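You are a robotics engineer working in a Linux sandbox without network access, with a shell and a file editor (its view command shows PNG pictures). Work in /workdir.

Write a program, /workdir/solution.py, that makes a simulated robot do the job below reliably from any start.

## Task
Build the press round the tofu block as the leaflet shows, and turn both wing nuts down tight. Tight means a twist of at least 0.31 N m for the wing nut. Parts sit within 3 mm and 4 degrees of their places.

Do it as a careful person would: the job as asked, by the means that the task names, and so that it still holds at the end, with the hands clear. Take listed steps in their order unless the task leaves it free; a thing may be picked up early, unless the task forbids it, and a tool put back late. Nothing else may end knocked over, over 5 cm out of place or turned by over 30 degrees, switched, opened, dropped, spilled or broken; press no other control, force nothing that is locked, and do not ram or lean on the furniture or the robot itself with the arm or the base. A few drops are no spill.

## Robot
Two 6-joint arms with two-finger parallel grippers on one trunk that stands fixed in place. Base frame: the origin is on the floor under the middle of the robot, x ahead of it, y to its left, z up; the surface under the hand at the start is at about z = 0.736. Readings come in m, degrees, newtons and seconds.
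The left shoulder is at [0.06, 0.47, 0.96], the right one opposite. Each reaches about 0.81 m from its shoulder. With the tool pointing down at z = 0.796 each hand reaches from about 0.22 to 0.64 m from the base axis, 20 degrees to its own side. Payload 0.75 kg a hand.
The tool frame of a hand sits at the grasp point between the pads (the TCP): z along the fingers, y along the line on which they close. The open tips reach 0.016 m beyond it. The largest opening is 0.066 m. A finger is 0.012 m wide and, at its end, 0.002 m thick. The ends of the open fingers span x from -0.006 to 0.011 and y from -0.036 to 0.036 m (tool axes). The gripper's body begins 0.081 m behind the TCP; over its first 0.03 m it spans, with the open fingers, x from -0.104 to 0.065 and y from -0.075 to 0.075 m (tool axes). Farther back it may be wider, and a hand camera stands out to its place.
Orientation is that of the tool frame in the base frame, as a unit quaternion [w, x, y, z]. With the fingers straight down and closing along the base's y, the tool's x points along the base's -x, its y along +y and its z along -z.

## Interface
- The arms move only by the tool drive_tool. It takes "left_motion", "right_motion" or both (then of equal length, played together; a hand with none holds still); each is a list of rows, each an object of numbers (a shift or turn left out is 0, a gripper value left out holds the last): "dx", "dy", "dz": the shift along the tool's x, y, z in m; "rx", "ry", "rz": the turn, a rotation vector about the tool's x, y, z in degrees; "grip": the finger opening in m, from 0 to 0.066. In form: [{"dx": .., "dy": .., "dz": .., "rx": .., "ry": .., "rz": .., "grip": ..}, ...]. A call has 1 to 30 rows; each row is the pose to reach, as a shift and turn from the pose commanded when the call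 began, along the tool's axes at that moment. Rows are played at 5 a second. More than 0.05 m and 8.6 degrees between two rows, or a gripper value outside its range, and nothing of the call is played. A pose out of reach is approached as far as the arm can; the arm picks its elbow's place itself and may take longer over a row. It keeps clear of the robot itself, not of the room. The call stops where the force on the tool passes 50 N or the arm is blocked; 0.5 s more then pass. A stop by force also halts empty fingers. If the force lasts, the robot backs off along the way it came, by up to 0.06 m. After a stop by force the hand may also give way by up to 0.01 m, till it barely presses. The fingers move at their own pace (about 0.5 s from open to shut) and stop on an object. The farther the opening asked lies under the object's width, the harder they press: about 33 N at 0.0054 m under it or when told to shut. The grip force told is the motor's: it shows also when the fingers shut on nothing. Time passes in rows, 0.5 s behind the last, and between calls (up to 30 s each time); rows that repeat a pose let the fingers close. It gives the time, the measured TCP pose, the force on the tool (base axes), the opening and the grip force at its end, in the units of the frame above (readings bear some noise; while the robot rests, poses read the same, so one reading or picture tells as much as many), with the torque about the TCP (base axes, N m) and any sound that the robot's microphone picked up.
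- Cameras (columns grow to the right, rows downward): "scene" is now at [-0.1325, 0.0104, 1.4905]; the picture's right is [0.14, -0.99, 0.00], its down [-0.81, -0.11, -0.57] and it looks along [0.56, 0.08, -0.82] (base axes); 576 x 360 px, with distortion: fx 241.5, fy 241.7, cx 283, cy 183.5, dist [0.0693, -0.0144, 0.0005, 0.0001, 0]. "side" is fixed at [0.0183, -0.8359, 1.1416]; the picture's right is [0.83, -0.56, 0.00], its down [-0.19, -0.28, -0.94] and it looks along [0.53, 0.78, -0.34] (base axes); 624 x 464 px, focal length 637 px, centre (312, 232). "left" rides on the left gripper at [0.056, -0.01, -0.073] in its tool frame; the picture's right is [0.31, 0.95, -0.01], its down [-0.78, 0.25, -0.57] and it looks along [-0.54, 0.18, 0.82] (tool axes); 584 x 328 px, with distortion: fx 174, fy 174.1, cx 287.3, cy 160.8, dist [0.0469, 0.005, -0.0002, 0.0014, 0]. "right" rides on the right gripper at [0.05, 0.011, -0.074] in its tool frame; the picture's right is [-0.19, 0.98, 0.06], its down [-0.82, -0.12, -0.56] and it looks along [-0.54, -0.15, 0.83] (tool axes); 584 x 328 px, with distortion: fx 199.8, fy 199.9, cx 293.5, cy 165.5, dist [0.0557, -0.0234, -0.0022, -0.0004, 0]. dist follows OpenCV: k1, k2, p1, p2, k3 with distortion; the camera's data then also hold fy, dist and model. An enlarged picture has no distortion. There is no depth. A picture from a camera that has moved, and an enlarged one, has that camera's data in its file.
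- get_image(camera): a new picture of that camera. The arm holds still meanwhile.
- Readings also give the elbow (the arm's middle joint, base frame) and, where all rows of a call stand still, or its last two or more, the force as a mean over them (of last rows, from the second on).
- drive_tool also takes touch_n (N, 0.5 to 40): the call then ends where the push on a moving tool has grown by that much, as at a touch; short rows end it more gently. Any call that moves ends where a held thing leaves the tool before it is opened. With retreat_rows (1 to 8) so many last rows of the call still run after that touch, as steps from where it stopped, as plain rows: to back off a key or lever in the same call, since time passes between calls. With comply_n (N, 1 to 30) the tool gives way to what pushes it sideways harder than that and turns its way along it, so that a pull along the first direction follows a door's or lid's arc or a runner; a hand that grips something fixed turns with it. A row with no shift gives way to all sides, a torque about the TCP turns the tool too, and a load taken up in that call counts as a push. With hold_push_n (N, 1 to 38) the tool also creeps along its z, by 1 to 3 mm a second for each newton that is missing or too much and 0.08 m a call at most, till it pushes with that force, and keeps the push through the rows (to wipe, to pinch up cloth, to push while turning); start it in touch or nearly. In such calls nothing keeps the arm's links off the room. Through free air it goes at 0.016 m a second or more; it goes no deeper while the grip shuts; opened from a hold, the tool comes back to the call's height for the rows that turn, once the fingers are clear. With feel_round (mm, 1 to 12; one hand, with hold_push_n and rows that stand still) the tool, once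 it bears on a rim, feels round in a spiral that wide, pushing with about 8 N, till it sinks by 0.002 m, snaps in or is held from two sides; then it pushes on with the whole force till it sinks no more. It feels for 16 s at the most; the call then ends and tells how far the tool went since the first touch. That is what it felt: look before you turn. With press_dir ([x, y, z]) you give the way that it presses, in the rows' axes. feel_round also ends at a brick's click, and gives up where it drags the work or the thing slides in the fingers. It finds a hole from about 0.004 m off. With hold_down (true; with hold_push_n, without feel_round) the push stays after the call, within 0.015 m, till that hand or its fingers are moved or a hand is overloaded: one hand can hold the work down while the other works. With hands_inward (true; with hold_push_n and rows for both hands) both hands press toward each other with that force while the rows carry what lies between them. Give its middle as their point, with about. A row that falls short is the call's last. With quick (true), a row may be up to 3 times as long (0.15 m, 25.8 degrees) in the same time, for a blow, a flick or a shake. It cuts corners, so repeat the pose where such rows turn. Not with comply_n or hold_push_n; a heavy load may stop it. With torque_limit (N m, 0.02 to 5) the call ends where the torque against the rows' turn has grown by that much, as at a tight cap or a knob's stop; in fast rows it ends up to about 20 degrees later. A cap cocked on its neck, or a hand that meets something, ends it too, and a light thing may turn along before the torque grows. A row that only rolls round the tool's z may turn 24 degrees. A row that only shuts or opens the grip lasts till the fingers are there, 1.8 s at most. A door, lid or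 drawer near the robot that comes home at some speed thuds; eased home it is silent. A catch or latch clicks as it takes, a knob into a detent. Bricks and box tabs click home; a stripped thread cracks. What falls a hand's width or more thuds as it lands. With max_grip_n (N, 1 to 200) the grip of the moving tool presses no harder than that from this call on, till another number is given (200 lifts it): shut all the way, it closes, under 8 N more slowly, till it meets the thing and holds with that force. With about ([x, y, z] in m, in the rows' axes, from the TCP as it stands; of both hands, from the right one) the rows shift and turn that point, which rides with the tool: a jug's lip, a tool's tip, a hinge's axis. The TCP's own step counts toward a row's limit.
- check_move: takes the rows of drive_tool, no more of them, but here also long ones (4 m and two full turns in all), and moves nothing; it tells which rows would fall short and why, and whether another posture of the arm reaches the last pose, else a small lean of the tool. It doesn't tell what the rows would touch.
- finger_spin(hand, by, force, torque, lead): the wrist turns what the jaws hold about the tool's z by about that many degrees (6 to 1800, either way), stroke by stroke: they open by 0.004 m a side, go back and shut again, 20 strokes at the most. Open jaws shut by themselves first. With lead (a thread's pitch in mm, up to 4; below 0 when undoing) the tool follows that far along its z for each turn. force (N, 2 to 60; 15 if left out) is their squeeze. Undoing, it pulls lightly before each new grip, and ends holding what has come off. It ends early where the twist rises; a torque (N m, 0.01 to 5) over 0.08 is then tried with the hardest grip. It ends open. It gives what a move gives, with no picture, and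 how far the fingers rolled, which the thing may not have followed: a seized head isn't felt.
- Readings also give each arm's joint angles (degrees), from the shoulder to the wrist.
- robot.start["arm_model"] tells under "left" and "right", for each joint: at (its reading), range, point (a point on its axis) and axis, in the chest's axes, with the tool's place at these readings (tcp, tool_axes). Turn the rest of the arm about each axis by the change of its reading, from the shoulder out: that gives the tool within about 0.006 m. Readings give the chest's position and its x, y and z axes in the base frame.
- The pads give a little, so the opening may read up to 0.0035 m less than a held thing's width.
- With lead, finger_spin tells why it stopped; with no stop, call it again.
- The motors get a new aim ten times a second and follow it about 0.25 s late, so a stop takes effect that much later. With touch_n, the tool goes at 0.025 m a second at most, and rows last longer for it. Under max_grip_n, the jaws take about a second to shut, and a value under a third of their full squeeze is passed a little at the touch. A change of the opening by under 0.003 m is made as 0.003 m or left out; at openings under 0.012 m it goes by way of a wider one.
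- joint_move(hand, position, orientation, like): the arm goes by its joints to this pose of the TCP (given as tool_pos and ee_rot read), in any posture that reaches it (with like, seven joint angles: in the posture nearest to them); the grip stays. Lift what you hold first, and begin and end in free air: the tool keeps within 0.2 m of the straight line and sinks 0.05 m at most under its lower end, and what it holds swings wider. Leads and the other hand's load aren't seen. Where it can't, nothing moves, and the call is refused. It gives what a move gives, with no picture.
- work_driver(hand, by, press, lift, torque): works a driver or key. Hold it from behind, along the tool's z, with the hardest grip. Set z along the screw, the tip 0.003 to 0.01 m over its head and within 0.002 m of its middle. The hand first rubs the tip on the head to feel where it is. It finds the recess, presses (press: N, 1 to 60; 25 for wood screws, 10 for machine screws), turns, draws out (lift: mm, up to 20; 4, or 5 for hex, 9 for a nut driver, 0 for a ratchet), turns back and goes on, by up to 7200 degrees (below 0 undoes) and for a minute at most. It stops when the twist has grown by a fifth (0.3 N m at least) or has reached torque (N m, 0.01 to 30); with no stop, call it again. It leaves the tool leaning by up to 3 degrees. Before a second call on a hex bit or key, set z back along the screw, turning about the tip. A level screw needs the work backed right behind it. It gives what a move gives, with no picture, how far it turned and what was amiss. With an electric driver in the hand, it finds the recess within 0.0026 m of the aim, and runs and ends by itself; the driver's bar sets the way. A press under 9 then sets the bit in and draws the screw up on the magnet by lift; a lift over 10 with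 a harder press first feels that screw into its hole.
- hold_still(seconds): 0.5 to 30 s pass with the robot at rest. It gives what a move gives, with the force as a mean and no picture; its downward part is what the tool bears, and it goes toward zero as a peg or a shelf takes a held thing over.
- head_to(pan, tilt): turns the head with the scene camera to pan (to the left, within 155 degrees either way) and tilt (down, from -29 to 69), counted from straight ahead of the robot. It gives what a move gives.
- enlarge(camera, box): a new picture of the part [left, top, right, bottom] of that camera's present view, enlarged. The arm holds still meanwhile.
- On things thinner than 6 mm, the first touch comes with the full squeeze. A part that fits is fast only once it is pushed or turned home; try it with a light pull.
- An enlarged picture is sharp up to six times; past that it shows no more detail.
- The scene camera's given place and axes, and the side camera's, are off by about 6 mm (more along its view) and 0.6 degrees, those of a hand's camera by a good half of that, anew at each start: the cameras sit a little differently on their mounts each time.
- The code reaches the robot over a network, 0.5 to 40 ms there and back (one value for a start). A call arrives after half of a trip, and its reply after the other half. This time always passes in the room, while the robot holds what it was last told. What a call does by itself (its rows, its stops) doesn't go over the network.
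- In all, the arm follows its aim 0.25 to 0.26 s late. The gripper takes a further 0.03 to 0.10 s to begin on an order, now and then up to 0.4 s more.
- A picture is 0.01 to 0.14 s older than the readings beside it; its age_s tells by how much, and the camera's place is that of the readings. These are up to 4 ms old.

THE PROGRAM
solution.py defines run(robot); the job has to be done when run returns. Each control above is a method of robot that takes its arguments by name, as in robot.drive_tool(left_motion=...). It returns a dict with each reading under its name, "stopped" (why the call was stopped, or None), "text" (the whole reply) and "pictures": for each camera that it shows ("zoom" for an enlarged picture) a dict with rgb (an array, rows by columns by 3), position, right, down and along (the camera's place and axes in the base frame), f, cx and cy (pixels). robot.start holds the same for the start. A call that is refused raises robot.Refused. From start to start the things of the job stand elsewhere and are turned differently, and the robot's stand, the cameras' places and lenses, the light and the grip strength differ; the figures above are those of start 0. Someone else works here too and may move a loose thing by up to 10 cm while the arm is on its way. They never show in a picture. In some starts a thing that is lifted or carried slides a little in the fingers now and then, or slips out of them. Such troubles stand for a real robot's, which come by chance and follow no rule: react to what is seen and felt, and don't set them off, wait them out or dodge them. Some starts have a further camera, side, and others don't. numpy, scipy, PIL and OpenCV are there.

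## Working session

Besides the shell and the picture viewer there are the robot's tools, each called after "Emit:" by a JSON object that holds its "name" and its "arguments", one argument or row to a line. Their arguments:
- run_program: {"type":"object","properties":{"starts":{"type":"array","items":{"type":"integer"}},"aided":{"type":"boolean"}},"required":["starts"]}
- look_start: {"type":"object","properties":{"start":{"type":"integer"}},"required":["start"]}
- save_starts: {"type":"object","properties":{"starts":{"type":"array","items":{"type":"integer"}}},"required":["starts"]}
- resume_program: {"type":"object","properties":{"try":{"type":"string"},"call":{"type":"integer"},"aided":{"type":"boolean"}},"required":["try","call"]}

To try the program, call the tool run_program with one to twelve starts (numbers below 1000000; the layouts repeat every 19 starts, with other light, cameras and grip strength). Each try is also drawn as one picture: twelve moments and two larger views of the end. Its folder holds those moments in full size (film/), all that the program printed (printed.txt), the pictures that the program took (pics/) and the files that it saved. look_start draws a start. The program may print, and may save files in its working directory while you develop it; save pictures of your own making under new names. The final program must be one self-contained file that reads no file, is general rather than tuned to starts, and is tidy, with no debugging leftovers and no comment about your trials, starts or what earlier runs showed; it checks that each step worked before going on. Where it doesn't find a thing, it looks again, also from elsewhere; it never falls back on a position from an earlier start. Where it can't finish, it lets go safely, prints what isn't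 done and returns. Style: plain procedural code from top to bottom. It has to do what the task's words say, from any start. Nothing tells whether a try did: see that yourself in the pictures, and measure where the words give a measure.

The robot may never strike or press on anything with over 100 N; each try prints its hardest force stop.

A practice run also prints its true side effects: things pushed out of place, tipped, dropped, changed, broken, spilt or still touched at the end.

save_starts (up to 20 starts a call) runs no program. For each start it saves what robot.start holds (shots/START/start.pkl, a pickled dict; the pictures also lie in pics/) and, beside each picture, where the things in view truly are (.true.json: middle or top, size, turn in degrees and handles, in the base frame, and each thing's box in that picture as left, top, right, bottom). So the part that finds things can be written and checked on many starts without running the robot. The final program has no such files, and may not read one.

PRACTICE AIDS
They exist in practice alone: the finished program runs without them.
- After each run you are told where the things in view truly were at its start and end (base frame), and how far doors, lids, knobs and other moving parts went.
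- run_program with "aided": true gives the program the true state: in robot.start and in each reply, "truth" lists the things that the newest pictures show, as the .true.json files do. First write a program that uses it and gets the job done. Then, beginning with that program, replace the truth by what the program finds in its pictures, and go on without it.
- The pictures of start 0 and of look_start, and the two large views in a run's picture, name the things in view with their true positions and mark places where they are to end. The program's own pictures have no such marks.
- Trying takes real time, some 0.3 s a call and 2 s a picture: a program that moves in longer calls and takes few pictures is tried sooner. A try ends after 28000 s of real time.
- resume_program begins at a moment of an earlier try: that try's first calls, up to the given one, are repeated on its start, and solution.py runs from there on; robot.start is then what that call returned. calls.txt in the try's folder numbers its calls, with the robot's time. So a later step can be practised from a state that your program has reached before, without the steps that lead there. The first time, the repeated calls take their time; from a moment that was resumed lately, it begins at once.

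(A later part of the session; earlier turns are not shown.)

```bash
cd /workdir; cat src/l_nuts.py src/n_run.py; cat /tmp/s.py; cat build.py; cat devlog.py
```

```text
# ---------------------------------------------------------------- the wing nuts
# Both nuts are run down together and without delay, for under a slanting bar the tofu and the plate creep aside.
# The hands hold the wing tips and keep the same heading, so that they don't meet. Where the fingers slide off before
# a nut is tight, they push its wings round while the other hand holds the base.

TIGHT = 0.31
WANTED_TWIST = 1.42 * TIGHT
PITCH, NEARLY_DOWN = 1.25 * MM, 0.9 * MM


def built_nuts(cell):
    return [part for part in cell["built"] if part["kind"] == "nut"]


def nut_height(cell, nut):
    return (nut["pose"] - place_pose(cell, nut["place"]))[2, 3]


def heading_of(joints):
    return joints[5] - joints[0]


def wing_grip(nut):
    return nut["pose"] @ level_pose(Z * (TIP + 8) * MM, 90 * DEG) @ turn(Y * np.pi)


def wing_heading(nut):
    """The heading, between those at which a stroke begins and ends, at which the hand closes on the wing tips."""
    return wrap(heading_of(joints_for(nut["arm"], wing_grip(nut))) + 12 * DEG, np.pi) - 12 * DEG


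def round_nut(nut, heading):
    return wing_grip(nut) @ turn(Z * (heading - heading_of(joints_for(nut["arm"], wing_grip(nut)))))


def roll(cell, nuts, heading, pace=16 * DEG, **options):
    """Rolls the nuts' hands to that heading; a nut that is held turns along. Tells whether they got there."""
    arms = [nut["arm"] for nut in nuts]
    before = [arm["joints"][5] for arm in arms]
    turns = [(heading - heading_of(arm["command"])) * np.eye(6)[5] for arm in arms]
    shares = np.linspace(0, 1, int(np.abs(turns).max() / pace) + 2)[1:, None]
    try:
        play(cell, [(arm, arm["command"] + shares * whole) for arm, whole in zip(arms, turns)], **options)
        arrived = True
    except Failed:
        arrived = False
    for nut, arm, first in zip(nuts, arms, before):
        turned = (arm["joints"][5] - first) * (arm["grip"] == 0)
        nut["pose"] = nut["pose"] @ level_pose(-Z * PITCH * turned / (2 * np.pi), -turned)
    return arrived


def start_nut(cell, arm, aim):
    """Sets the nut on the tip of its rod and turns it nearly once round. Tells whether it went over the tip."""
    nut, middle = arm["held"], [arm["hold"][:3, 3]]
    nut.update(place=aim["place"], arm=arm, seated=False, tight=False)
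    headings = heading_of(arm["command"]) + np.linspace(0, HIGHEST[5] - arm["command"][5], 5)
    for heading in [*headings[1:], None]:
        seat = level_pose(place_pose(cell, nut["place"])[:3, 3], yaw_of(hand_pose(arm) @ arm["hold"]))
        goal = seat @ inverse(arm["hold"])
        height = sink(cell, arm, goal, middle, 5 * MM)
        print('   start', height / MM)
        if heading is not None:
            steer(cell, arm, goal, middle, 0, 1.2 * MM * (height > 8.5 * cell["size"]))
            roll(cell, [nut], heading, 8 * DEG)
    if height > 8.5 * cell["size"]:
        step_to(cell, arm, shift(Z * 0.02) @ goal, middle)
        roll(cell, [nut], headings[0])
        return False
    set_grip(cell, arm, OPEN)
    arm["held"], nut["pose"] = None, shift(Z * 6.5 * MM) @ seat
    look_at_nut(cell, nut)
    rise(cell, arm)
    return True


def look_at_nut(cell, nut, trust=1.0):
    """Sees how the nut is turned, and corrects its height by that share of what shows."""
    axis, height = place_pose(cell, nut["place"])[:2, 3], nut["pose"][2, 3]
    for yaw in yaw_of(nut["pose"]) + np.r_[0, 45, -45, 90] * DEG:
        nut["pose"] = level_pose(np.r_[axis, height], yaw)
        if look(cell, nut["arm"], nut, [0.3 * MM, 0.3 * MM, 1.5 * MM, 0, 0, 6 * DEG]) and nut["match"] > 0.72:
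            print('   NUT h %.2f' % (nut_height(cell, nut) / MM), nut['arm']['side'], 'base', cell["base"]["pose"][:2, 3] / MM, '%.1f' % (yaw_of(cell["base"]["pose"]) / DEG))
            nut["pose"] = shift(Z * (1 - trust) * (height - nut["pose"][2, 3])) @ nut["pose"]
            return
    raise Failed("a nut is not on its rod")


def centre_on(cell, nut):
    arm = nut["arm"]
    line_up(cell, arm, round_nut(nut, heading_of(arm["joints"])), [Z * 0.01], 0.7 * MM, False)


def reach_nut(cell, nut):
    """Brings the open fingers round the nut, and feels what twist it takes to roll the hand by itself."""
    arm = nut["arm"]
    arm["grip"] = OPEN
    travel(cell, arm, joints_for(arm, shift(Z * HOVER) @ round_nut(nut, 0)))
    look_at_nut(cell, nut)
    line_up(cell, arm, shift(Z * 4 * MM) @ round_nut(nut, 0), [FINGERTIP], 2 * MM)
    centre_on(cell, nut)
    nut["friction"] = 0
    for heading in np.r_[4, 5, 6, 7] * DEG:
        roll(cell, [nut], heading)
        nut["friction"] -= arm["twist"] / 4


def wind_up(cell, nut, most):
    """Rolls on in small steps, by that angle at the most, till the nut is tight. Lets go of it if it is seated."""
    arm, met = nut["arm"], 0
    last = heading_of(arm["command"]) + most
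    log = []
    while met < WANTED_TWIST and heading_of(arm["command"]) < last:
        roll(cell, [nut], heading_of(arm["command"]) + (1 if met < 0.15 else 0.5) * DEG)
        met = max(met, -arm["twist"] - nut["friction"])
        log.append('%.1f:%.2f' % ((heading_of(arm["joints"]) - last + most) / DEG, -arm["twist"] - nut["friction"]))
    slid_off = arm["grip"] == 0 and arm["opening"] < 0.8 * WING_SPAN * cell["size"]
    nut.update(seated=met > 0.2 or slid_off, tight=met >= WANTED_TWIST)
    print('   WIND', arm['side'], 'fr %.2f op %.1f' % (nut["friction"], arm["opening"] / MM), *log, nut['seated'], nut['tight'])
    if nut["seated"] or arm["grip"] > 0:
        set_grip(cell, arm, OPEN)


def turn_nuts(cell, nuts, heading):
    """Turns the nuts that are held on to that heading, slowly where they may seat. What seats is wound up."""
    for _ in range(4):
        held = [nut for nut in nuts if nut["arm"]["grip"] == 0]
        slowly = any(nut_height(cell, nut) < NEARLY_DOWN for nut in held)
        if roll(cell, nuts, heading, (3.1 if slowly else 16) * DEG, torque_limit=0.16 if slowly else 0.3):
            return
        for nut in held:
            wind_up(cell, nut, 6 * DEG)
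    raise Failed("the hands can't turn the nuts")


def run_down(cell, nuts):
    """Turns both nuts by half a turn at a time till they are seated. The lower one waits for the other."""
    park(cell)
    for nut in nuts:
        reach_nut(cell, nut)
    for _ in range(26):
        free = [nut for nut in nuts if not nut["seated"]]
        if not free:
            break
        roll(cell, nuts, -90 * DEG)
        for nut in free:
            if nut_height(cell, nut) > NEARLY_DOWN:
                look_at_nut(cell, nut, 0.4)
                centre_on(cell, nut)
        highest = max(nut_height(cell, nut) for nut in free)
        print('  STROKE t%.0f' % cell['robot'].last['time'], *['%.2f' % (nut_height(cell, n) / MM) for n in nuts])
        for nut in sorted((nut for nut in free if nut_height(cell, nut) > highest - 0.27 * PITCH), key=wing_heading):
            if abs(wing_heading(nut) - heading_of(nut["arm"]["joints"])) > 5 * DEG:
                turn_nuts(cell, nuts, wing_heading(nut))
            set_grip(cell, nut["arm"], 0)
            if abs(nut["arm"]["opening"] - WING_SPAN * cell["size"]) > 5 * MM:
                raise Failed("the fingers missed a nut's wings")
        turn_nuts(cell, nuts, 90 * DEG)
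        for nut in nuts:
            nut["arm"]["grip"] = OPEN
        play(cell, [(nut["arm"], [nut["arm"]["command"]] * 3) for nut in nuts])
    roll(cell, nuts, 0)
    for nut in nuts:
        rise(cell, nut["arm"])
    if free:
        raise Failed("a nut does not run down")


def push_tight(cell, nut, other):
    """Pushes the wings of a seated nut round with the fingers' edges, while the other hand holds the base down."""
    base, helper, x = cell["base"], other["arm"], 1.08 * other["place"][0]
    corners = carry_points(base["pose"], np.array([(x, y, DECK) for y in (-57, 57)]) * cell["size"])
    tools = np.concatenate([touch_poses(helper, corner) for corner in corners])
    costs = hand_costs(helper, tools, 0.0, obstacles(cell, base), 0.015)
    if not np.isfinite(costs.min()):
        raise Failed("the base can't be held")
    press_on(cell, helper, base, tools[costs.argmin()])
    reach_nut(cell, nut)
    waist = nut["arm"]["joints"][0]
    roll(cell, [nut], wrap(wing_heading(nut) - 54 * DEG + waist, np.pi) - waist)
    centre_on(cell, nut)
    set_grip(cell, nut["arm"], 24 * cell["size"])
    wind_up(cell, nut, 36 * DEG)
    for arm in (nut["arm"], helper):
        rise(cell, arm)


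# ---------------------------------------------------------------- the whole job

def dish_offset(cell):
    """How far the dish was slid and turned, as a share of what is allowed."""
    dish = parts_of(cell, "dish")[0]
    offset = offset_from(dish["pose"], dish.get("home", dish["pose"]))
    return max(length(offset[:2]) / 0.05, abs(offset[5]) / (30 * DEG))


def return_dish(cell):
    review(cell)
    dish = parts_of(cell, "dish")[0]
    home = turned_like(dish["home"], dish["pose"])
    x, y, yaw = combinations(*[(-1, -0.5, 0, 0.5, 1)] * 3)
    spots = np.array([twist(offset, home[:3, 3]) @ home for offset in np.c_[x, y, np.outer(yaw, Z) * 12] * 0.02])
    costs = np.where(gaps(dish["shape"], spots, obstacles(cell, dish)) > 4 * MM, x ** 2 + y ** 2 + yaw ** 2, np.inf)
    plan = staging_plan(cell, [dish], spots @ inverse(dish["pose"]), costs)
    if not np.isfinite(plan["cost"]):
        raise Failed("the dish can't be put back")
    print('DISH', plan['cost'], gd(plan['grip']), difference(plan['spot'], home) / U6)
    stage(cell, plan)


def next_step(cell):
    """The first thing that is not done yet, as a function with its arguments; None when all is done."""
    nuts = sorted(built_nuts(cell), key=lambda nut: nut["tight"])
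    if not cell["pulled"]:
        return [pull_base]
    for kind in STEPS:
        if free_places(cell, kind):
            return [build_in, kind]
    if dish_offset(cell) > 0.72:
        return [return_dish]
    if not all(nut["seated"] for nut in nuts):
        return [run_down, nuts]
    return None if nuts[0]["tight"] else [push_tight] + nuts


def free_hand(cell, arm):
    """Stands the load somewhere safe if there still is one, and opens the fingers."""
    part = arm["held"]
    if part and not among(part, cell["built"]) and part["kind"] != "dish":
        set_grip(cell, arm, 0, grip_force(part))
        if arm["opening"] < 2 * MM:
            cell["parts"], arm["held"] = [other for other in cell["parts"] if other is not part], None
        else:
            move_straight(cell, arm, shift(Z * 0.02) @ hand_pose(arm), 5 * MM)
            see_load(cell, arm, 3)
            put_away(cell, arm, part["pose"])
    if any(length(centre_of(nut) - hand_pose(arm)[:3, 3]) < 0.025 for nut in built_nuts(cell)):
        set_grip(cell, arm, OPEN)
        rise(cell, arm)
    elif arm["held"] or arm["grip"] == 0:
        let_go(cell, arm)


def recover(cell):
    for arm in cell["arms"]:
        free_hand(cell, arm)
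    review(cell)
    inspect(cell)


def work(cell):
    """Does step after step. Where one fails, it frees the hands, looks at everything anew and goes on from there."""
    failures = 0
    for _ in range(70):
        try:
            if failures:
                recover(cell)
            step = next_step(cell)
            if step is None:
                return
            step[0](cell, *step[1:])
            failures = 0
            save(cell)
        except (Failed, cell["robot"].Refused) as trouble:
            print(f"Trouble: {trouble}.")
            failures += 1
            if failures > 5:
                return


T0=time.time(); _next_step=next_step
def next_step(cell):
    if time.time()-T0>3600: raise RuntimeError("dev time")
    return _next_step(cell)
def run(robot):
    import traceback
    cell=None
    try: cell=begin(robot); work(cell); inspect(cell); save(cell); truth(cell,say)
    except Exception as e: print(traceback.format_exc()); say('EXC',repr(e)[:200])
    say('built',cell and len(cell['built']),'next',cell and _next_step(cell) and _next_step(cell)[0].__name__,'real %.0f'%(time.time()-T0),'troubles',open('out.txt').read().count('Trouble'))
# build.py [script.py|-] [run_dir call]  -> dev solution.py
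import sys,glob,pickle,zlib,base64,json
from dev import loadpic
s=''.join(open(f).read() for f in sorted(glob.glob('/workdir/src/*.py')))+open('/workdir/devlog.py').read()
if len(sys.argv)>2:
    run=sys.argv[2]; cell=pickle.load(open('%s/cell%03d.pkl'%(run,int(sys.argv[3])),'rb')); st=run.split('start')[1].split('_')[0].strip('/')
    first=sorted(glob.glob(f'/workdir/runs/*_start{st}/pics/000_left.png'))[0]
    pics={c:loadpic(first.replace('left',c)) for c in('left','right','scene')}
    for p in pics.values(): p['rgb']=p['rgb'].shape
    s+='CALL=%d\n'%int(sys.argv[3])
    s+='STATE=%r\n'%base64.b64encode(zlib.compress(pickle.dumps((cell,pics))))
if sys.argv[1]!='-': s+=open(sys.argv[1]).read()
open('/workdir/solution.py','w').write(s); compile(s,'s','exec')
import pickle, time
np.set_printoptions(suppress=True, linewidth=200, precision=1)
U6=np.r_[[MM]*3,[DEG]*3]
class Log:
    def __init__(s, robot):
        s.robot=robot; s.start=robot.start; s.Refused=robot.Refused; s.n=globals().get('CALL',0); s.last=None
        s.f=open('log.pkl','wb'); s.rec('start',{},robot.start)
    def rec(s,name,kw,r):
        r=dict(r); r['n']=s.n; r['pictures']={k:{a:b for a,b in v.items() if a!='rgb'} for k,v in r.get('pictures',{}).items()}
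        pickle.dump((name,kw,r),s.f); s.f.flush()
    def __getattr__(s,name):
        if name.startswith('__'): raise AttributeError(name)
        def f(**kw):
            s.n+=1
            r=getattr(s.robot,name)(**kw); s.rec(name,kw,r)
            if 'time' in r: s.last=r
            if r.get('stopped'): print('  [%d] STOP'%s.n,name,r['stopped'])
            snd=[k+': '+str(v) for k,v in r.items() if 'sound' in k.lower() or 'heard' in k.lower() or 'out of reach' in k]
            if snd: print('  [%d]'%s.n,snd)
            return r
        return f
import zlib, base64, builtins
_OUT=open('out.txt','w')
def print(*a): builtins.print(*a,file=_OUT,flush=True)
def say(*a): print(*a); builtins.print(*a)
_fit_hand=fit_hand; ROB=[None]; _make_view=make_view
def make_view(picture,grey,pose):
    v=_make_view(picture,grey,pose); v['grey']=grey; return v
def _overlay(view,bodies,others):
    im=cv2.resize(view['rgb'],None,fx=2,fy=2,interpolation=cv2.INTER_CUBIC)
    s=visible_samples(view,list(bodies),list(others)+view.get('hiding',[]),5)
    for p,c in zip(s['pixel'],s['crease']):
        q=((p+0.5)*2-0.5).round().astype(int)
        im[max(q[1],0):q[1]+2,max(q[0],0):q[0]+2]=(0,255,255) if c else (255,0,255)
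    return im
def fit_hand(arm,own,other,bodies,freedoms,others=()):
    P=true_pose(arm,own[0]['joints']); r=_fit_hand(arm,own,other,bodies,freedoms,others)
    if freedoms:
        n=ROB[0].n; t=freedoms[-1]['members'][0]
        for i,v in enumerate(own+other): cv2.imwrite('look%03d_%d.jpg'%(n,i),_overlay(v,bodies,others)[...,::-1])
        print('  [%d] look'%n,t['kind'],'m %.2f/%d'%(t['match'],t['seen']),'views',*['%.2f'%v['match'] for v in own+other],'hand',(difference(P,r[0])/U6).round(1),'moved',(freedoms[-1]['basis']@freedoms[-1]['amount']/U6).round(1))
    return r
KIND={'tofu block':'tofu','narrow side board':'narrow side','wide end board':'wide end','wide side board':'wide side','narrow end board':'narrow end','pressing plate':'plate','cross bar':'bar','press collar':'collar','wing nut':'nut'}
def truth(cell,out=None):
    if 'truth' not in cell['robot'].start: return
    T=cell['robot'].get_image(camera='scene')['truth']; b=[t for t in T if t['name']=='press base']
    if not b: return
    B=inverse(level_pose(np.r_[b[0]['centre'][:2],b[0]['foot_top_z'][0]],b[0]['yaw']*DEG)); r=[]
    for t in T:
        k=KIND.get(t['name']); p=carry_points(B,np.r_[t['centre'][:2],t['foot_top_z'][0]])
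        if k and abs(p[0])<.135 and abs(p[1])<.075:
            d,pl=min((((p-np.array(pl[:3])*cell['size'])/MM,pl) for pl in STEPS[k][0]),key=lambda d:length(d[0])); a=wrap(t['yaw']-b[0]['yaw']-pl[3],180)*(k not in('nut','collar'))
            r.append(''.join(w[0] for w in k.split())+(' %.1f'%length(d) if length(d)<2.3 and abs(a)<3 else ' !(%.1f %.1f %.1f %.0f)'%(*d,a)))
    (out or print)('   TRUE yaw',b[0]['yaw'],*r)
def save(cell):
    truth(cell)
    c={k:v for k,v in cell.items() if k not in('robot','shapes')}; sh=[p.pop('shape') for p in cell['parts']]
    c['sizes']=[s['size'] for s in sh]
    open('cell%03d.pkl'%cell['robot'].n,'wb').write(pickle.dumps(c)); print('  checkpoint',cell['robot'].n)
    for p,s in zip(cell['parts'],sh): p['shape']=s
def reshape(cell):
    cell['shapes']=part_shapes(cell['size'])
    for p,s in zip(cell['parts'],cell['sizes']): p['shape']=finished(dish_shape(),s) if p['kind']=='dish' else cell['shapes'][p['kind']]
def begin(robot):
    robot=ROB[0]=Log(robot)
    if 'STATE' in globals():
        cell,pics=pickle.loads(zlib.decompress(base64.b64decode(STATE))); cell['robot']=robot; reshape(cell)
        robot.start=dict(robot.start,pictures={k:dict(v,rgb=np.zeros(v['rgb'],np.uint8)) for k,v in pics.items()})
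        return cell
    cell=survey(robot); save(cell); return cell
def gd(g):
    P=g['pose']; z=P[:3,2]; return 'at %s tilt %.0f lean %.0f w%.0f o%.0f'%((carry_points(P,[.0027,0,.016])/MM).round(),np.arctan2(z[0],-z[2])/DEG,np.arcsin(z[1])/DEG,g['width']/MM,g['opening']/MM)
```

```bash
cd /workdir; cat src/f_motion.py src/g_look.py
```

```text
# ---------------------------------------------------------------- moving the arms
# A joint comes to rest short of its command, by an amount that depends on the way it went. The command leads by that.

SIDES = ("left", "right")
OPEN, HOVER = 0.066, 0.035
WEIGHTS = {"tofu": 2.5, "plate": 0.8, "bar": 0.8, "wide side": 0.5, "wide end": 0.3, "narrow side": 0.25}


def new_arm(start, side):
    model = start["arm_model"][side]
    chest = shift(start["chest position"])
    chest[:3, :3] = np.transpose(start["chest axes"])
    tool = shift(model["tcp"])
    tool[:3, :3] = Rotation.from_matrix(np.transpose(model["tool_axes"])).as_matrix()
    arm = dict(side=side, shoulder=carry_points(chest, model["point"][1]), error=0 * ERROR_SPREAD,
               doubt=np.diag(ERROR_SPREAD ** 2), mount=inverse(chest @ tool) @ camera_pose(start["pictures"][side]),
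               learned=np.zeros((2, 6)), grip=OPEN, held=None)
    note_readings(arm, start)
    return arm


def note_readings(arm, reply):
    side = arm["side"]
    arm["angles"] = reply[side + "_joint angles"]
    sense = -1 if side == "left" else 1
    joints = np.delete(arm["angles"], 2) * [sense, 1, 1, sense, 1, sense] * DEG
    frames = arm_frames(arm, joints)
    place = frames[-1, :3, 3]
    rates = np.cross(np.einsum("nij,nj->ni", frames[:-1, :3, :3], JOINT_AXES), place - frames[:-1, :3, 3]).T
    arm["joints"] = joints + np.linalg.pinv(rates) @ (reply[side + "_tool_pos"] - place)
    arm["opening"] = reply[side + "_width"]
    arm["twist"] = float(frames[-1, :3, 2] @ reply[side + "_ft_torque"])


def leads(arm, joints):
    """By how much the command must lead each joint when it falls (first row) and when it grows (second row)."""
    forearm = FOREARM * np.sin(joints[1] + joints[2])
    radius = UPPER_ARM * np.sin(joints[1] + UPPER_ARM_LEAN) + forearm
    usual = [[-0.3, -4.2 * radius, -3.3 * forearm, -0.07, -0.3, -0.2], [0.3, -0.45, -0.1, 0.07, -0.15, 0.2]]
    weight = WEIGHTS.get(arm["held"]["kind"], 0) if arm["held"] else 0
    return (usual - 0.4 * weight * np.r_[0, radius, forearm, 0, 0, 0]) * DEG + arm["learned"]


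def take_command(cell, arm):
    """Commands the arm to stay where it is, so that its command is known."""
    arm["command"] = arm["joints"] + leads(arm, arm["joints"]).mean(0)
    pose = arm_frames(arm, arm["command"])[-1]
    orientation = np.roll(Rotation.from_matrix(pose[:3, :3]).as_quat(), 1)
    try:
        note_readings(arm, cell["robot"].joint_move(hand=arm["side"], position=pose[:3, 3].tolist(),
                                                    orientation=orientation.tolist(), like=arm["angles"]))
    except cell["robot"].Refused:
        arm["command"] = arm["joints"]


def play(cell, tracks, **options):
    """Plays rows of joint commands, given as (arm, rows) for one arm or both. Rows that are too long are split."""
    tracks = [(arm, np.r_[[arm["command"]], commands]) for arm, commands in tracks]
    marks = np.r_[0, np.cumsum(np.ceil(np.max([row_counts(arm, commands, 0.048) for arm, commands in tracks], 0)))]
    for first in range(1, int(marks[-1]) + 1, 30):
        motions = {}
        for arm, commands in tracks:
            origin = inverse(arm_frames(arm, arm["command"])[-1])
            motions[arm["side"] + "_motion"] = rows = []
            for command in interpolate(np.arange(first, marks[-1] + 1)[:30], marks, commands):
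                step = origin @ arm_frames(arm, command)[-1]
                values = np.r_[step[:3, 3], turn_vector(step) / DEG, arm["grip"]]
                rows.append(dict(zip(("dx", "dy", "dz", "rx", "ry", "rz", "grip"), values.tolist())))
                arm["command"] = command
        reply = cell["robot"].drive_tool(**motions, **options)
        for arm in cell["arms"]:
            note_readings(arm, reply)
        if reply["stopped"] or "out of reach" in reply["text"]:
            for arm in cell["arms"]:
                take_command(cell, arm)
            raise Failed(reply["stopped"] or "a hand could not reach its aim")


def row_counts(arm, path, pace):
    """How many rows each leg of a joint path takes at so many metres a row. A hand that only rolls may go faster."""
    poses = [arm_frames(arm, joints)[-1] for joints in path]
    steps = np.array([difference(a, b) for a, b in zip(poses, poses[1:])])
    fastest = 7.5 * DEG + 0.2 * pace if np.ptp(path[:, :5], axis=0).any() else 20 * DEG
    turns = np.linalg.norm(steps[:, 3:], axis=1) / min(fastest, pace / 0.12)
    return np.maximum(np.linalg.norm(steps[:, :3], axis=1) / pace, turns) + 1e-6


def follow(cell, paths, pace, learn=True):
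    """Moves through joint readings, given as (arm, path) for one arm or both, easing in and out."""
    legs = len(paths[0][1])
    marks = np.linspace(0, legs, legs * int(np.ceil(16 / legs)) + 1)
    fine = [interpolate(marks, np.arange(legs + 1), np.r_[[arm["joints"]], path]) for arm, path in paths]
    counts = np.max([row_counts(arm, path, pace) for (arm, _), path in zip(paths, fine)], 0)
    rows = int(counts.sum() + 3)
    speeds = np.minimum(np.minimum(np.arange(rows), np.arange(rows)[::-1]) + 1, 3)
    progress = np.r_[0, np.cumsum(speeds)] / speeds.sum() * counts.sum()
    tracks, ways = [], []
    for (arm, _), path in zip(paths, fine):
        aims = interpolate(progress, np.r_[0, np.cumsum(counts)], path)
        commands, way = [arm["command"]], np.zeros(6)
        for before, aim in zip(aims, aims[1:]):
            way = np.where(abs(aim - before) > 1e-7, np.sign(aim - before), way)
            commands.append(np.where(way == 0, commands[-1], aim + np.choose(way > 0, leads(arm, aim))))
        tracks.append((arm, commands[1:] + commands[-1:] * 2))
        ways.append(way)
    play(cell, tracks)
    if learn:
        for (arm, _), path, way in zip(paths, fine, ways):
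            short = np.clip(path[-1] - arm["joints"], -DEG, DEG) * (way != 0)
            gain = 0.3 + np.r_[0.4, 0.4, 0.3, 0, 0, 0.15] * [way < 0, way > 0]
            arm["learned"] = np.clip(arm["learned"] + gain * short, -2 * DEG, 2 * DEG)


def straight_path(arm, goal):
    pose = hand_pose(arm)
    path = joints_for(arm, np.array([between(pose, goal, share) for share in np.linspace(0, 1, 9)[1:]]))
    path[:, 5] = np.unwrap(np.r_[arm["joints"][5], path[:, 5]])[1:]
    return np.clip(path, LOWEST - 0.7 * DEG, HIGHEST + 0.7 * DEG)


def move_straight(cell, arm, goal, pace):
    follow(cell, [(arm, straight_path(arm, goal))], pace)


def rise(cell, arm):
    move_straight(cell, arm, shift(Z * HOVER) @ hand_pose(arm), 8 * MM)


def set_grip(cell, arm, opening, force=200):
    """Moves the fingers. A gentle squeeze takes some seconds to build up."""
    arm["grip"] = float(np.clip(opening, 0, OPEN))
    for _ in range(6 if force < 8 else 1):
        play(cell, [(arm, [arm["command"]] * 4)], max_grip_n=force)
        print('      grip', arm["opening"] / MM, cell["robot"].last[arm["side"] + "_gripper_force"]) if force < 8 else None


def weighed_misses(pose, goal, points):
    """How far points that ride with the tool are from their goals; height and slant count less than the rest."""
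    shifts = (carry_points(goal, points) - carry_points(pose, points)) * [1, 1, 0.3]
    return np.r_[shifts.ravel() / np.sqrt(len(points)), 0.02 * difference(pose, goal)[3:]]


def step_to(cell, arm, goal, points, in_air=True, press=0.0):
    """A short, exact move of points that ride with the tool. Stiff joints stay still where the wrist can make up.

    press is how much farther down the shoulder alone is sent.
    """
    joints = joints_for(arm, goal)
    joints[5] = arm["joints"][5] + wrap(joints[5] - arm["joints"][5])
    limited = np.clip(joints, LOWEST - 0.7 * DEG, HIGHEST + 0.7 * DEG)
    still = abs(limited - arm["joints"]) < np.r_[(0.15, 0, 0.7) if in_air else (0.4, 0, 1.5), 0, 0, 0] * DEG
    free = ~still & (limited == joints)
    joints = np.where(still, arm["joints"], limited)
    misses = [weighed_misses(true_pose(arm, joints + 1e-5 * way), goal, points) for way in np.eye(7, 6)]
    joints[free] += np.linalg.lstsq((misses[6] - np.array(misses[:6])[free]).T / 1e-5, misses[6])[0]
    joints[1] += press / length((goal[:3, 3] - arm["shoulder"])[:2])
    if abs(joints[1] - arm["joints"][1]) < 0.07 * DEG:
        joints[1] = arm["joints"][1]
    follow(cell, [(arm, [joints])], 4 * MM, in_air)


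def level_misses(arm, goal, points, change=0):
    return (carry_points(goal, points) - carry_points(true_pose(arm, arm["joints"] + change), points))[:, :2]


def steer(cell, arm, goal, points, keep, radius=0.0):
    """Brings points that ride with the tool over their goals by the wrist alone, by way of a circle if it has a radius.

    keep is the share of the joints' strain that is kept up against friction. With none, the wrist goes slack while
    the arm presses on.
    """
    misses = np.array([level_misses(arm, goal, points, 1e-5 * way).ravel() for way in np.eye(7, 6)[3:]])
    circle = np.r_[ring_ways(10 if radius else 1) * radius, np.zeros((2, 3))][:, :2]
    changes = (misses[3] + np.tile(circle, len(points))) @ np.linalg.pinv((misses[3] - misses[:3]) / 1e-5, 0.05)
    strain = np.clip(arm["command"] - arm["joints"], -DEG, DEG)
    eased = arm["joints"] + keep * strain + (1 - keep) * leads(arm, arm["joints"]).mean(0)
    play(cell, [(arm, np.r_[(eased if keep else arm["command"])[:3], eased[3:]] + np.c_[0 * changes, changes])])


def centre(cell, arm, goal, points, tolerance, keep):
    for _ in range(8):
        print('      centre', difference(goal, hand_pose(arm)) / U6, '%.1f' % (np.linalg.norm(level_misses(arm, goal, points), axis=1).max() / MM))
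        if np.linalg.norm(level_misses(arm, goal, points), axis=1).max() < tolerance:
            return
        steer(cell, arm, goal, points, keep)


def height_over(arm, goal, points):
    return (carry_points(hand_pose(arm), points) - carry_points(goal, points))[:, 2].mean()


def line_up(cell, arm, goal, points, tolerance, in_air=True):
    for _ in range(3):
        step_to(cell, arm, goal, points, in_air)
        if -1.5 * MM < height_over(arm, goal, points) < 2.5 * MM:
            break
    centre(cell, arm, goal, points, tolerance, 0.5)


def sink(cell, arm, goal, points, lowest_height=0.5 * MM):
    """Goes down till the points are that high over their goals or meet a light resistance. Gives their height."""
    wanted = height = height_over(arm, goal, points)
    while height > lowest_height and height - wanted < 3 * MM:
        wanted, likely = min(wanted, height + 1.2 * MM) - 2.2 * MM, height - 1.2 * MM
        step_to(cell, arm, shift(Z * likely) @ goal, points, False, likely - wanted)
        height = height_over(arm, goal, points)
        print('      sink %.1f' % (wanted / MM), difference(goal, hand_pose(arm)) / U6)
    return height


# ---------------------------------------------------------------- looking

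PART_COUNTS = {"tofu": 1, "wide side": 2, "plate": 1, "narrow side": 2, "bar": 1, "wide end": 2, "narrow end": 2,
               "collar": 2, "nut": 2}
WORK_AREA = (0.24, 0.85, -0.6, 0.6)
UPPER_ARM_SHAPE, FOREARM_SHAPE = box_shape((-35, -45, 0), (95, 45, 335)), box_shape((-32, -35, -310), (32, 35, 25))


def hand_body(arm, margin=1.5 * MM):
    return dict(shape=gripper_shape(arm["opening"], arm["mount"][:3, 3]), pose=hand_pose(arm), margin=margin)


def finger_body(arm):
    body = hand_body(arm, 0.8 * MM)
    body["shape"]["solids"] = body["shape"]["solids"][:4]
    return body


def arm_bodies(cell):
    bodies = []
    for arm in cell["arms"]:
        frames = twist(arm["error"][WHOLE], MIDDLE) @ arm_frames(arm, arm["joints"])
        bodies += [hand_body(arm, 3 * MM), dict(shape=UPPER_ARM_SHAPE, pose=frames[1]),
                   dict(shape=FOREARM_SHAPE, pose=frames[3])]
    return bodies


def enlarged(cell, name, pose, points):
    """An enlarged picture in which that camera, at that pose, shows these points."""
    picture = cell["robot"].start["pictures"][name]
    whole = np.array(picture["rgb"].shape[1::-1])
    pixels = project(dict(pose=pose, f=picture["f"], centre=(picture["cx"], picture["cy"])), points)[0]
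    size = whole * np.clip((np.ptp(pixels, axis=0) / whole).max(), 1 / 6, 0.98)
    corner = np.clip((pixels.min(0) + pixels.max(0) - size) / 2, 0, whole - size)
    return cell["robot"].enlarge(camera=name, box=np.r_[corner, corner + size].astype(int).tolist())["pictures"]["zoom"]


def scene_view(cell, points):
    scene = cell["scene"]
    view = make_view(enlarged(cell, "scene", scene["pose"], points), scene["grey"], scene["pose"])
    view["hiding"] = arm_bodies(cell)
    return view


def hand_view(cell, arm, points=None):
    side, pose = arm["side"], hand_pose(arm) @ arm["mount"]
    if points is None:
        picture = cell["robot"].get_image(camera=side)["pictures"][side]
    else:
        picture = enlarged(cell, side, pose, points)
    view = make_view(picture, arm["grey"], pose)
    view.update(hiding=[finger_body(arm)], joints=arm["joints"])
    return view


def table_views(cell):
    near, far = WORK_AREA[:2]
    return [scene_view(cell, box_corners((near, y - 0.3, TABLE), (far, y + 0.3, TABLE + 0.03))) for y in (-0.3, 0, 0.3)]


def fit_hand(arm, own_views, other_views, bodies, freedoms, others=()):
    """A fit in which the hand may be elsewhere than thought. Gives the tool's pose and the doubt about it."""
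    joints = own_views[0]["joints"]
    tool = dict(pose=true_pose(arm, joints))
    riders = [tool] + [body for body in bodies if body is arm["held"]]
    for view in own_views:
        view["pose"], view["hiding"][0]["pose"] = tool["pose"] @ arm["mount"], tool["pose"]
        riders += [view, view["hiding"][0]]
    effects = error_effects(arm, joints)
    free = freedom(riders, tool["pose"][:3, 3], effects @ arm["doubt"] @ effects.T)
    fit(own_views + other_views, bodies, [free] + freedoms, others)
    return tool["pose"], free["doubt"]


def resize(cell, size):
    cell.update(size=size, shapes=part_shapes(size))
    for part in cell["parts"]:
        part["shape"] = cell["shapes"][part["kind"]]


def find_base(cell, views):
    """Finds the base; how far off it seems tells the size of all the parts."""
    eye = cell["scene"]["pose"][:3, 3]
    found = []
    for size in np.arange(0.93, 1.14, 0.05) * MM:
        for base in search(views[1:2], part_shapes(size)["base"], [shift(Z * TABLE)], WORK_AREA, [], 1):
            fit(views, [base], [freedom([base], base["pose"][:3, 3], [0.02, 0.01, 0.02, 0, 0, DEG])])
            factor = (eye[2] - TABLE) / (eye[2] - base["pose"][2, 3])
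            base["pose"][:3, 3] = eye + (base["pose"][:3, 3] - eye) * factor
            found.append(dict(base, kind="base", size=size * factor))
    cell["base"] = max(found, key=lambda base: base["match"], default=dict(match=0))
    if cell["base"]["match"] < 0.7:
        raise Failed("the base was not found")
    cell["parts"] = [cell["base"]]
    resize(cell, cell["base"]["size"])


def find_parts(cell, views):
    for kind, count in PART_COUNTS.items():
        for _ in range(count - len(parts_of(cell, kind))):
            rest = shift(Z * (TABLE + 4 * MM * (kind == "tofu")))
            found = search(views, cell["shapes"][kind], [rest], WORK_AREA, cell["parts"])
            if found and found[0]["match"] > 0.75:
                cell["parts"].append(dict(found[0], kind=kind))
            if cell["fixtures"]: print('  search', kind, [('%.2f' % f['match'], (f['pose'][:3, 3] / MM).round()) for f in found[:2]])


def find_dish(cell):
    """Finds the dish under the tofu, and its size, unless it shows better where it was."""
    tofu, known = parts_of(cell, "tofu")[0], parts_of(cell, "dish")
    cell["parts"] = [part for part in cell["parts"] if not among(part, known)]
    view = scene_view(cell, centre_of(tofu) + ring_ways(8) * 0.11)
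    pose = shift(Z * (TABLE - tofu["pose"][2, 3])) @ tofu["pose"]
    dishes = [dict(kind="dish", shape=finished(dish_shape(), size * MM), pose=pose) for size in np.arange(0.93, 1.13, 0.02)]
    for dish in dishes:
        fit([view], [dish], [sliding(dish, 8 * MM, 5 * DEG)], cell["parts"])
    print('  dish', [round(d['match'], 2) for d in known + dishes])
    cell["parts"].append(max(known + dishes, key=lambda dish: dish["match"]))
    cell["parts"][-1].update({"home": dish["home"] for dish in known if "home" in dish})


def parts_of(cell, kind):
    return [part for part in cell["parts"] if part["kind"] == kind]


def press_parts(cell):
    return [cell["base"]] + cell["built"]


def loose_parts(cell):
    return [part for part in cell["parts"] if not among(part, press_parts(cell))]


def lookout_joints(arm):
    """High poses from which a hand's camera sees its side of the table."""
    side = np.sign(arm["shoulder"][1])
    poses = []
    for x, y, tilt, aside, spin in ((0.42, 0.33, 0, 0, -130), (0.58, 0.33, 15, 15, -60), (0.52, 0.18, 20, -20, 0),
                                    (0.42, 0.08, 25, 15, 70), (0.36, 0.17, 0, -10, 140)):
        bearing = np.arctan2(side * y - arm["shoulder"][1], x - arm["shoulder"][0])
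        poses.append(level_pose((x, side * y, TABLE + 0.21), bearing) @ turn(np.r_[aside, -tilt, 0] * DEG)
                     @ turn(Y * np.pi) @ turn(-Z * side * spin * DEG))
    return joints_for(arm, np.array(poses))


def relearn(arm, sightings, stretch):
    forget_error(arm, slice(None))
    forget_error(arm, STRETCH, stretch)
    for view, free in sightings:
        tool = view["pose"] @ inverse(arm["mount"])
        learn_error(arm, view["joints"], tool, free["doubt"])
        forget_error(arm, LOCAL)


def calibrate(cell, scene_views):
    """Finds where the cameras truly sit, how the arms err, and how large the parts truly are."""
    parts, sightings = cell["parts"], []
    for arm in cell["arms"]:
        views = []
        for joints in lookout_joints(arm):
            follow(cell, [(arm, [joints])], 0.045)
            views.append(hand_view(cell, arm))
        park(cell)
        on_tool = [dict(view, pose=arm["mount"], hiding=[]) for view in views]
        fit(on_tool, [dict(finger_body(arm), pose=np.eye(4), margin=0)],
            [freedom(on_tool, arm["mount"][:3, 3], [3 * MM] * 3 + [0.25 * DEG] * 3)])
        arm["mount"] = on_tool[0]["pose"]
        good = []
        for least, view in itertools.product((0.7, 0.55, 0.45), views):
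            if not among(view, good):
                tool, doubt = fit_hand(arm, [view], [], parts, [])
                if view["match"] > least:
                    learn_error(arm, view["joints"], tool, doubt)
                    forget_error(arm, LOCAL, 4)
                    good.append(view)
        if len(good) < 3:
            raise Failed(f"the {arm['side']} hand's camera did not find the parts")
        sightings.append([(view, freedom([view] + view["hiding"], view["hiding"][0]["pose"][:3, 3],
                                         [2 * MM] * 3 + [0.5 * DEG] * 3)) for view in good])
    head = freedom(scene_views + [cell["scene"]], cell["base"]["pose"][:3, 3], [2 * MM] * 3 + [0.6 * DEG] * 3)
    fit(scene_views + [view for own in sightings for view, _ in own], parts,
        [head] + [free for own in sightings for _, free in own] + [sliding(part, 2 * MM, 2 * DEG) for part in parts[1:]],
        rounds=4, guess=False)
    for arm, own in zip(cell["arms"], sightings):
        relearn(arm, own, 1)
    factor = 1 / (1 + np.mean([arm["error"][STRETCH] for arm in cell["arms"]]))
    for thing in parts + scene_views + [cell["scene"]] + [view for own in sightings for view, _ in own]:
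        thing["pose"] = stretched(thing["pose"], factor)
    resize(cell, cell["size"] * factor)
    for arm, own in zip(cell["arms"], sightings):
        relearn(arm, own, 0.2)


def survey(robot):
    start = robot.start
    cell = dict(robot=robot, arms=[new_arm(start, side) for side in SIDES], parts=[], built=[], fixtures=[],
                pulled=False)
    for arm in cell["arms"]:
        arm["grey"] = table_grey(start["pictures"][arm["side"]], TABLE)
        take_command(cell, arm)
    follow(cell, [(arm, [parked_joints(arm)]) for arm in cell["arms"]], 0.045)
    robot.head_to(pan=0, tilt=50)
    picture = robot.get_image(camera="scene")["pictures"]["scene"]
    cell["scene"] = dict(pose=camera_pose(picture), grey=table_grey(picture, TABLE))
    views = table_views(cell)
    find_base(cell, views)
    find_parts(cell, views)
    calibrate(cell, views)
    find_dish(cell)
    robot_frame = twist(np.mean([arm["error"][WHOLE] for arm in cell["arms"]], 0), MIDDLE)
    cell["front"] = carry_points(robot_frame, (0.225, 0, TABLE)) * [1, 1, 0] + Z * TABLE
    cell["fixtures"] = [dict(shape=box_shape((-400, -700, 0), corner), pose=shift(cell["front"]))
                        for corner in ((5, 700, 15), (-44, 700, 140))]
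    return cell


def centre_of(body):
    return carry_points(body["pose"], Z * body["shape"]["top"] / 2)


def set_poses(bodies, poses):
    for body, pose in zip(bodies, poses):
        body["pose"] = pose


def look(cell, arm, target, spread, axes=np.eye(3), about=None):
    """Fits the hand, the target and the parts round it to new pictures. Tells whether the target was there.

    spread is how far the target is likely to have shifted and turned, along these axes and about that point.
    """
    middle, base = centre_of(target), cell["base"]
    radius = max(target["shape"]["span"] + 0.03, 0.06)
    frame = middle + ring_ways(8) * radius
    own = [hand_view(cell, arm)] + ([hand_view(cell, arm, middle + ring_ways(8) * 0.045)] if radius < 0.07 else [])
    scene = scene_view(cell, np.r_[frame + Z * 0.02, frame - Z * 0.06])
    near = [part for part in cell["parts"] if length(centre_of(part) - middle) < 0.15 + part["shape"]["span"]]
    press, before = press_parts(cell), [part["pose"] for part in cell["parts"]]
    best = dict(match=0.62, poses=before)
    for factor in (1, 4):
        freedoms = [sliding(part, 0.5 * MM, 0.4 * DEG) for part in near if not among(part, [target, base])]
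        if target is not base:
            freedoms.append(freedom(press, base["pose"][:3, 3], factor * np.r_[1.5 * MM, 1.5 * MM, 0, 0, 0, 0.6 * DEG]))
        freedoms.append(freedom(press if target is base else [target], middle if about is None else about,
                                factor * np.array(spread), axes))
        hand = fit_hand(arm, own, [scene], near, freedoms, [part for part in cell["parts"] if not among(part, near)])
        if target["match"] > best["match"] + 0.05 and target["seen"] > 12:
            best = dict(match=target["match"], hand=hand, poses=[
                part["pose"] if part["match"] > 0.6 or among(part, press) else pose
                for part, pose in zip(cell["parts"], before)])
        set_poses(cell["parts"], before)
        if best["match"] > 0.88:
            break
    set_poses(cell["parts"], best["poses"])
    if "hand" in best:
        learn_error(arm, arm["joints"], *best["hand"])
    return "hand" in best


def refit(cell, views, members, far, angle):
    """Fits parts that slide together, widening the search where needed. Tells whether the first of them was there."""
    lead, before = members[0], [part["pose"] for part in members]
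    best = dict(match=0.7, poses=before)
    for factor in (1, 4):
        fit(views, members, [freedom(members, lead["pose"][:3, 3], factor * np.r_[far, far, 0, 0, 0, angle])],
            [part for part in cell["parts"] if not among(part, members)])
        if lead["match"] > best["match"] + 0.05 or lead["seen"] < 8:
            best = dict(match=lead["match"], poses=[part["pose"] for part in members])
        set_poses(members, before)
        if best["match"] > 0.9:
            break
    set_poses(members, best["poses"])
    return best["poses"] is not before


def find_press_again(cell, views):
    base, press = cell["base"], press_parts(cell)
    for found in search(views, base["shape"], [shift(Z * TABLE)], WORK_AREA, loose_parts(cell), 4):
        motion = turned_like(found["pose"], base["pose"]) @ inverse(base["pose"])
        set_poses(press, [motion @ part["pose"] for part in press])
        if refit(cell, views, press, 3 * MM, 2 * DEG):
            return
    raise Failed("the base was not found")


def review(cell):
    """Looks over the table with the arms away, and finds again whatever is not where it was thought to be."""
    park(cell)
    views, press = table_views(cell), press_parts(cell)
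    if not refit(cell, views, press, 2 * MM, 1.5 * DEG):
        find_press_again(cell, views)
    loose = loose_parts(cell)
    before = [part["pose"] for part in loose]
    cell["parts"] = press + [part for part in loose_parts(cell)
                             if refit(cell, views, [part], 3 * MM, 3 * DEG) or part["kind"] == "dish"]
    print('  review', *['%s %.2f %s%s' % (p['kind'], p['match'], (difference(b, p['pose']) / U6)[[0, 1, 5]], '' if among(p, cell['parts']) else ' LOST') for p, b in zip(loose, before) if p['match'] < .88 or length(difference(b, p['pose'])[:3]) > 1.5 * MM])
    tofu_lost = not parts_of(cell, "tofu")
    find_parts(cell, views)
    if tofu_lost and parts_of(cell, "tofu"):
        find_dish(cell)
```

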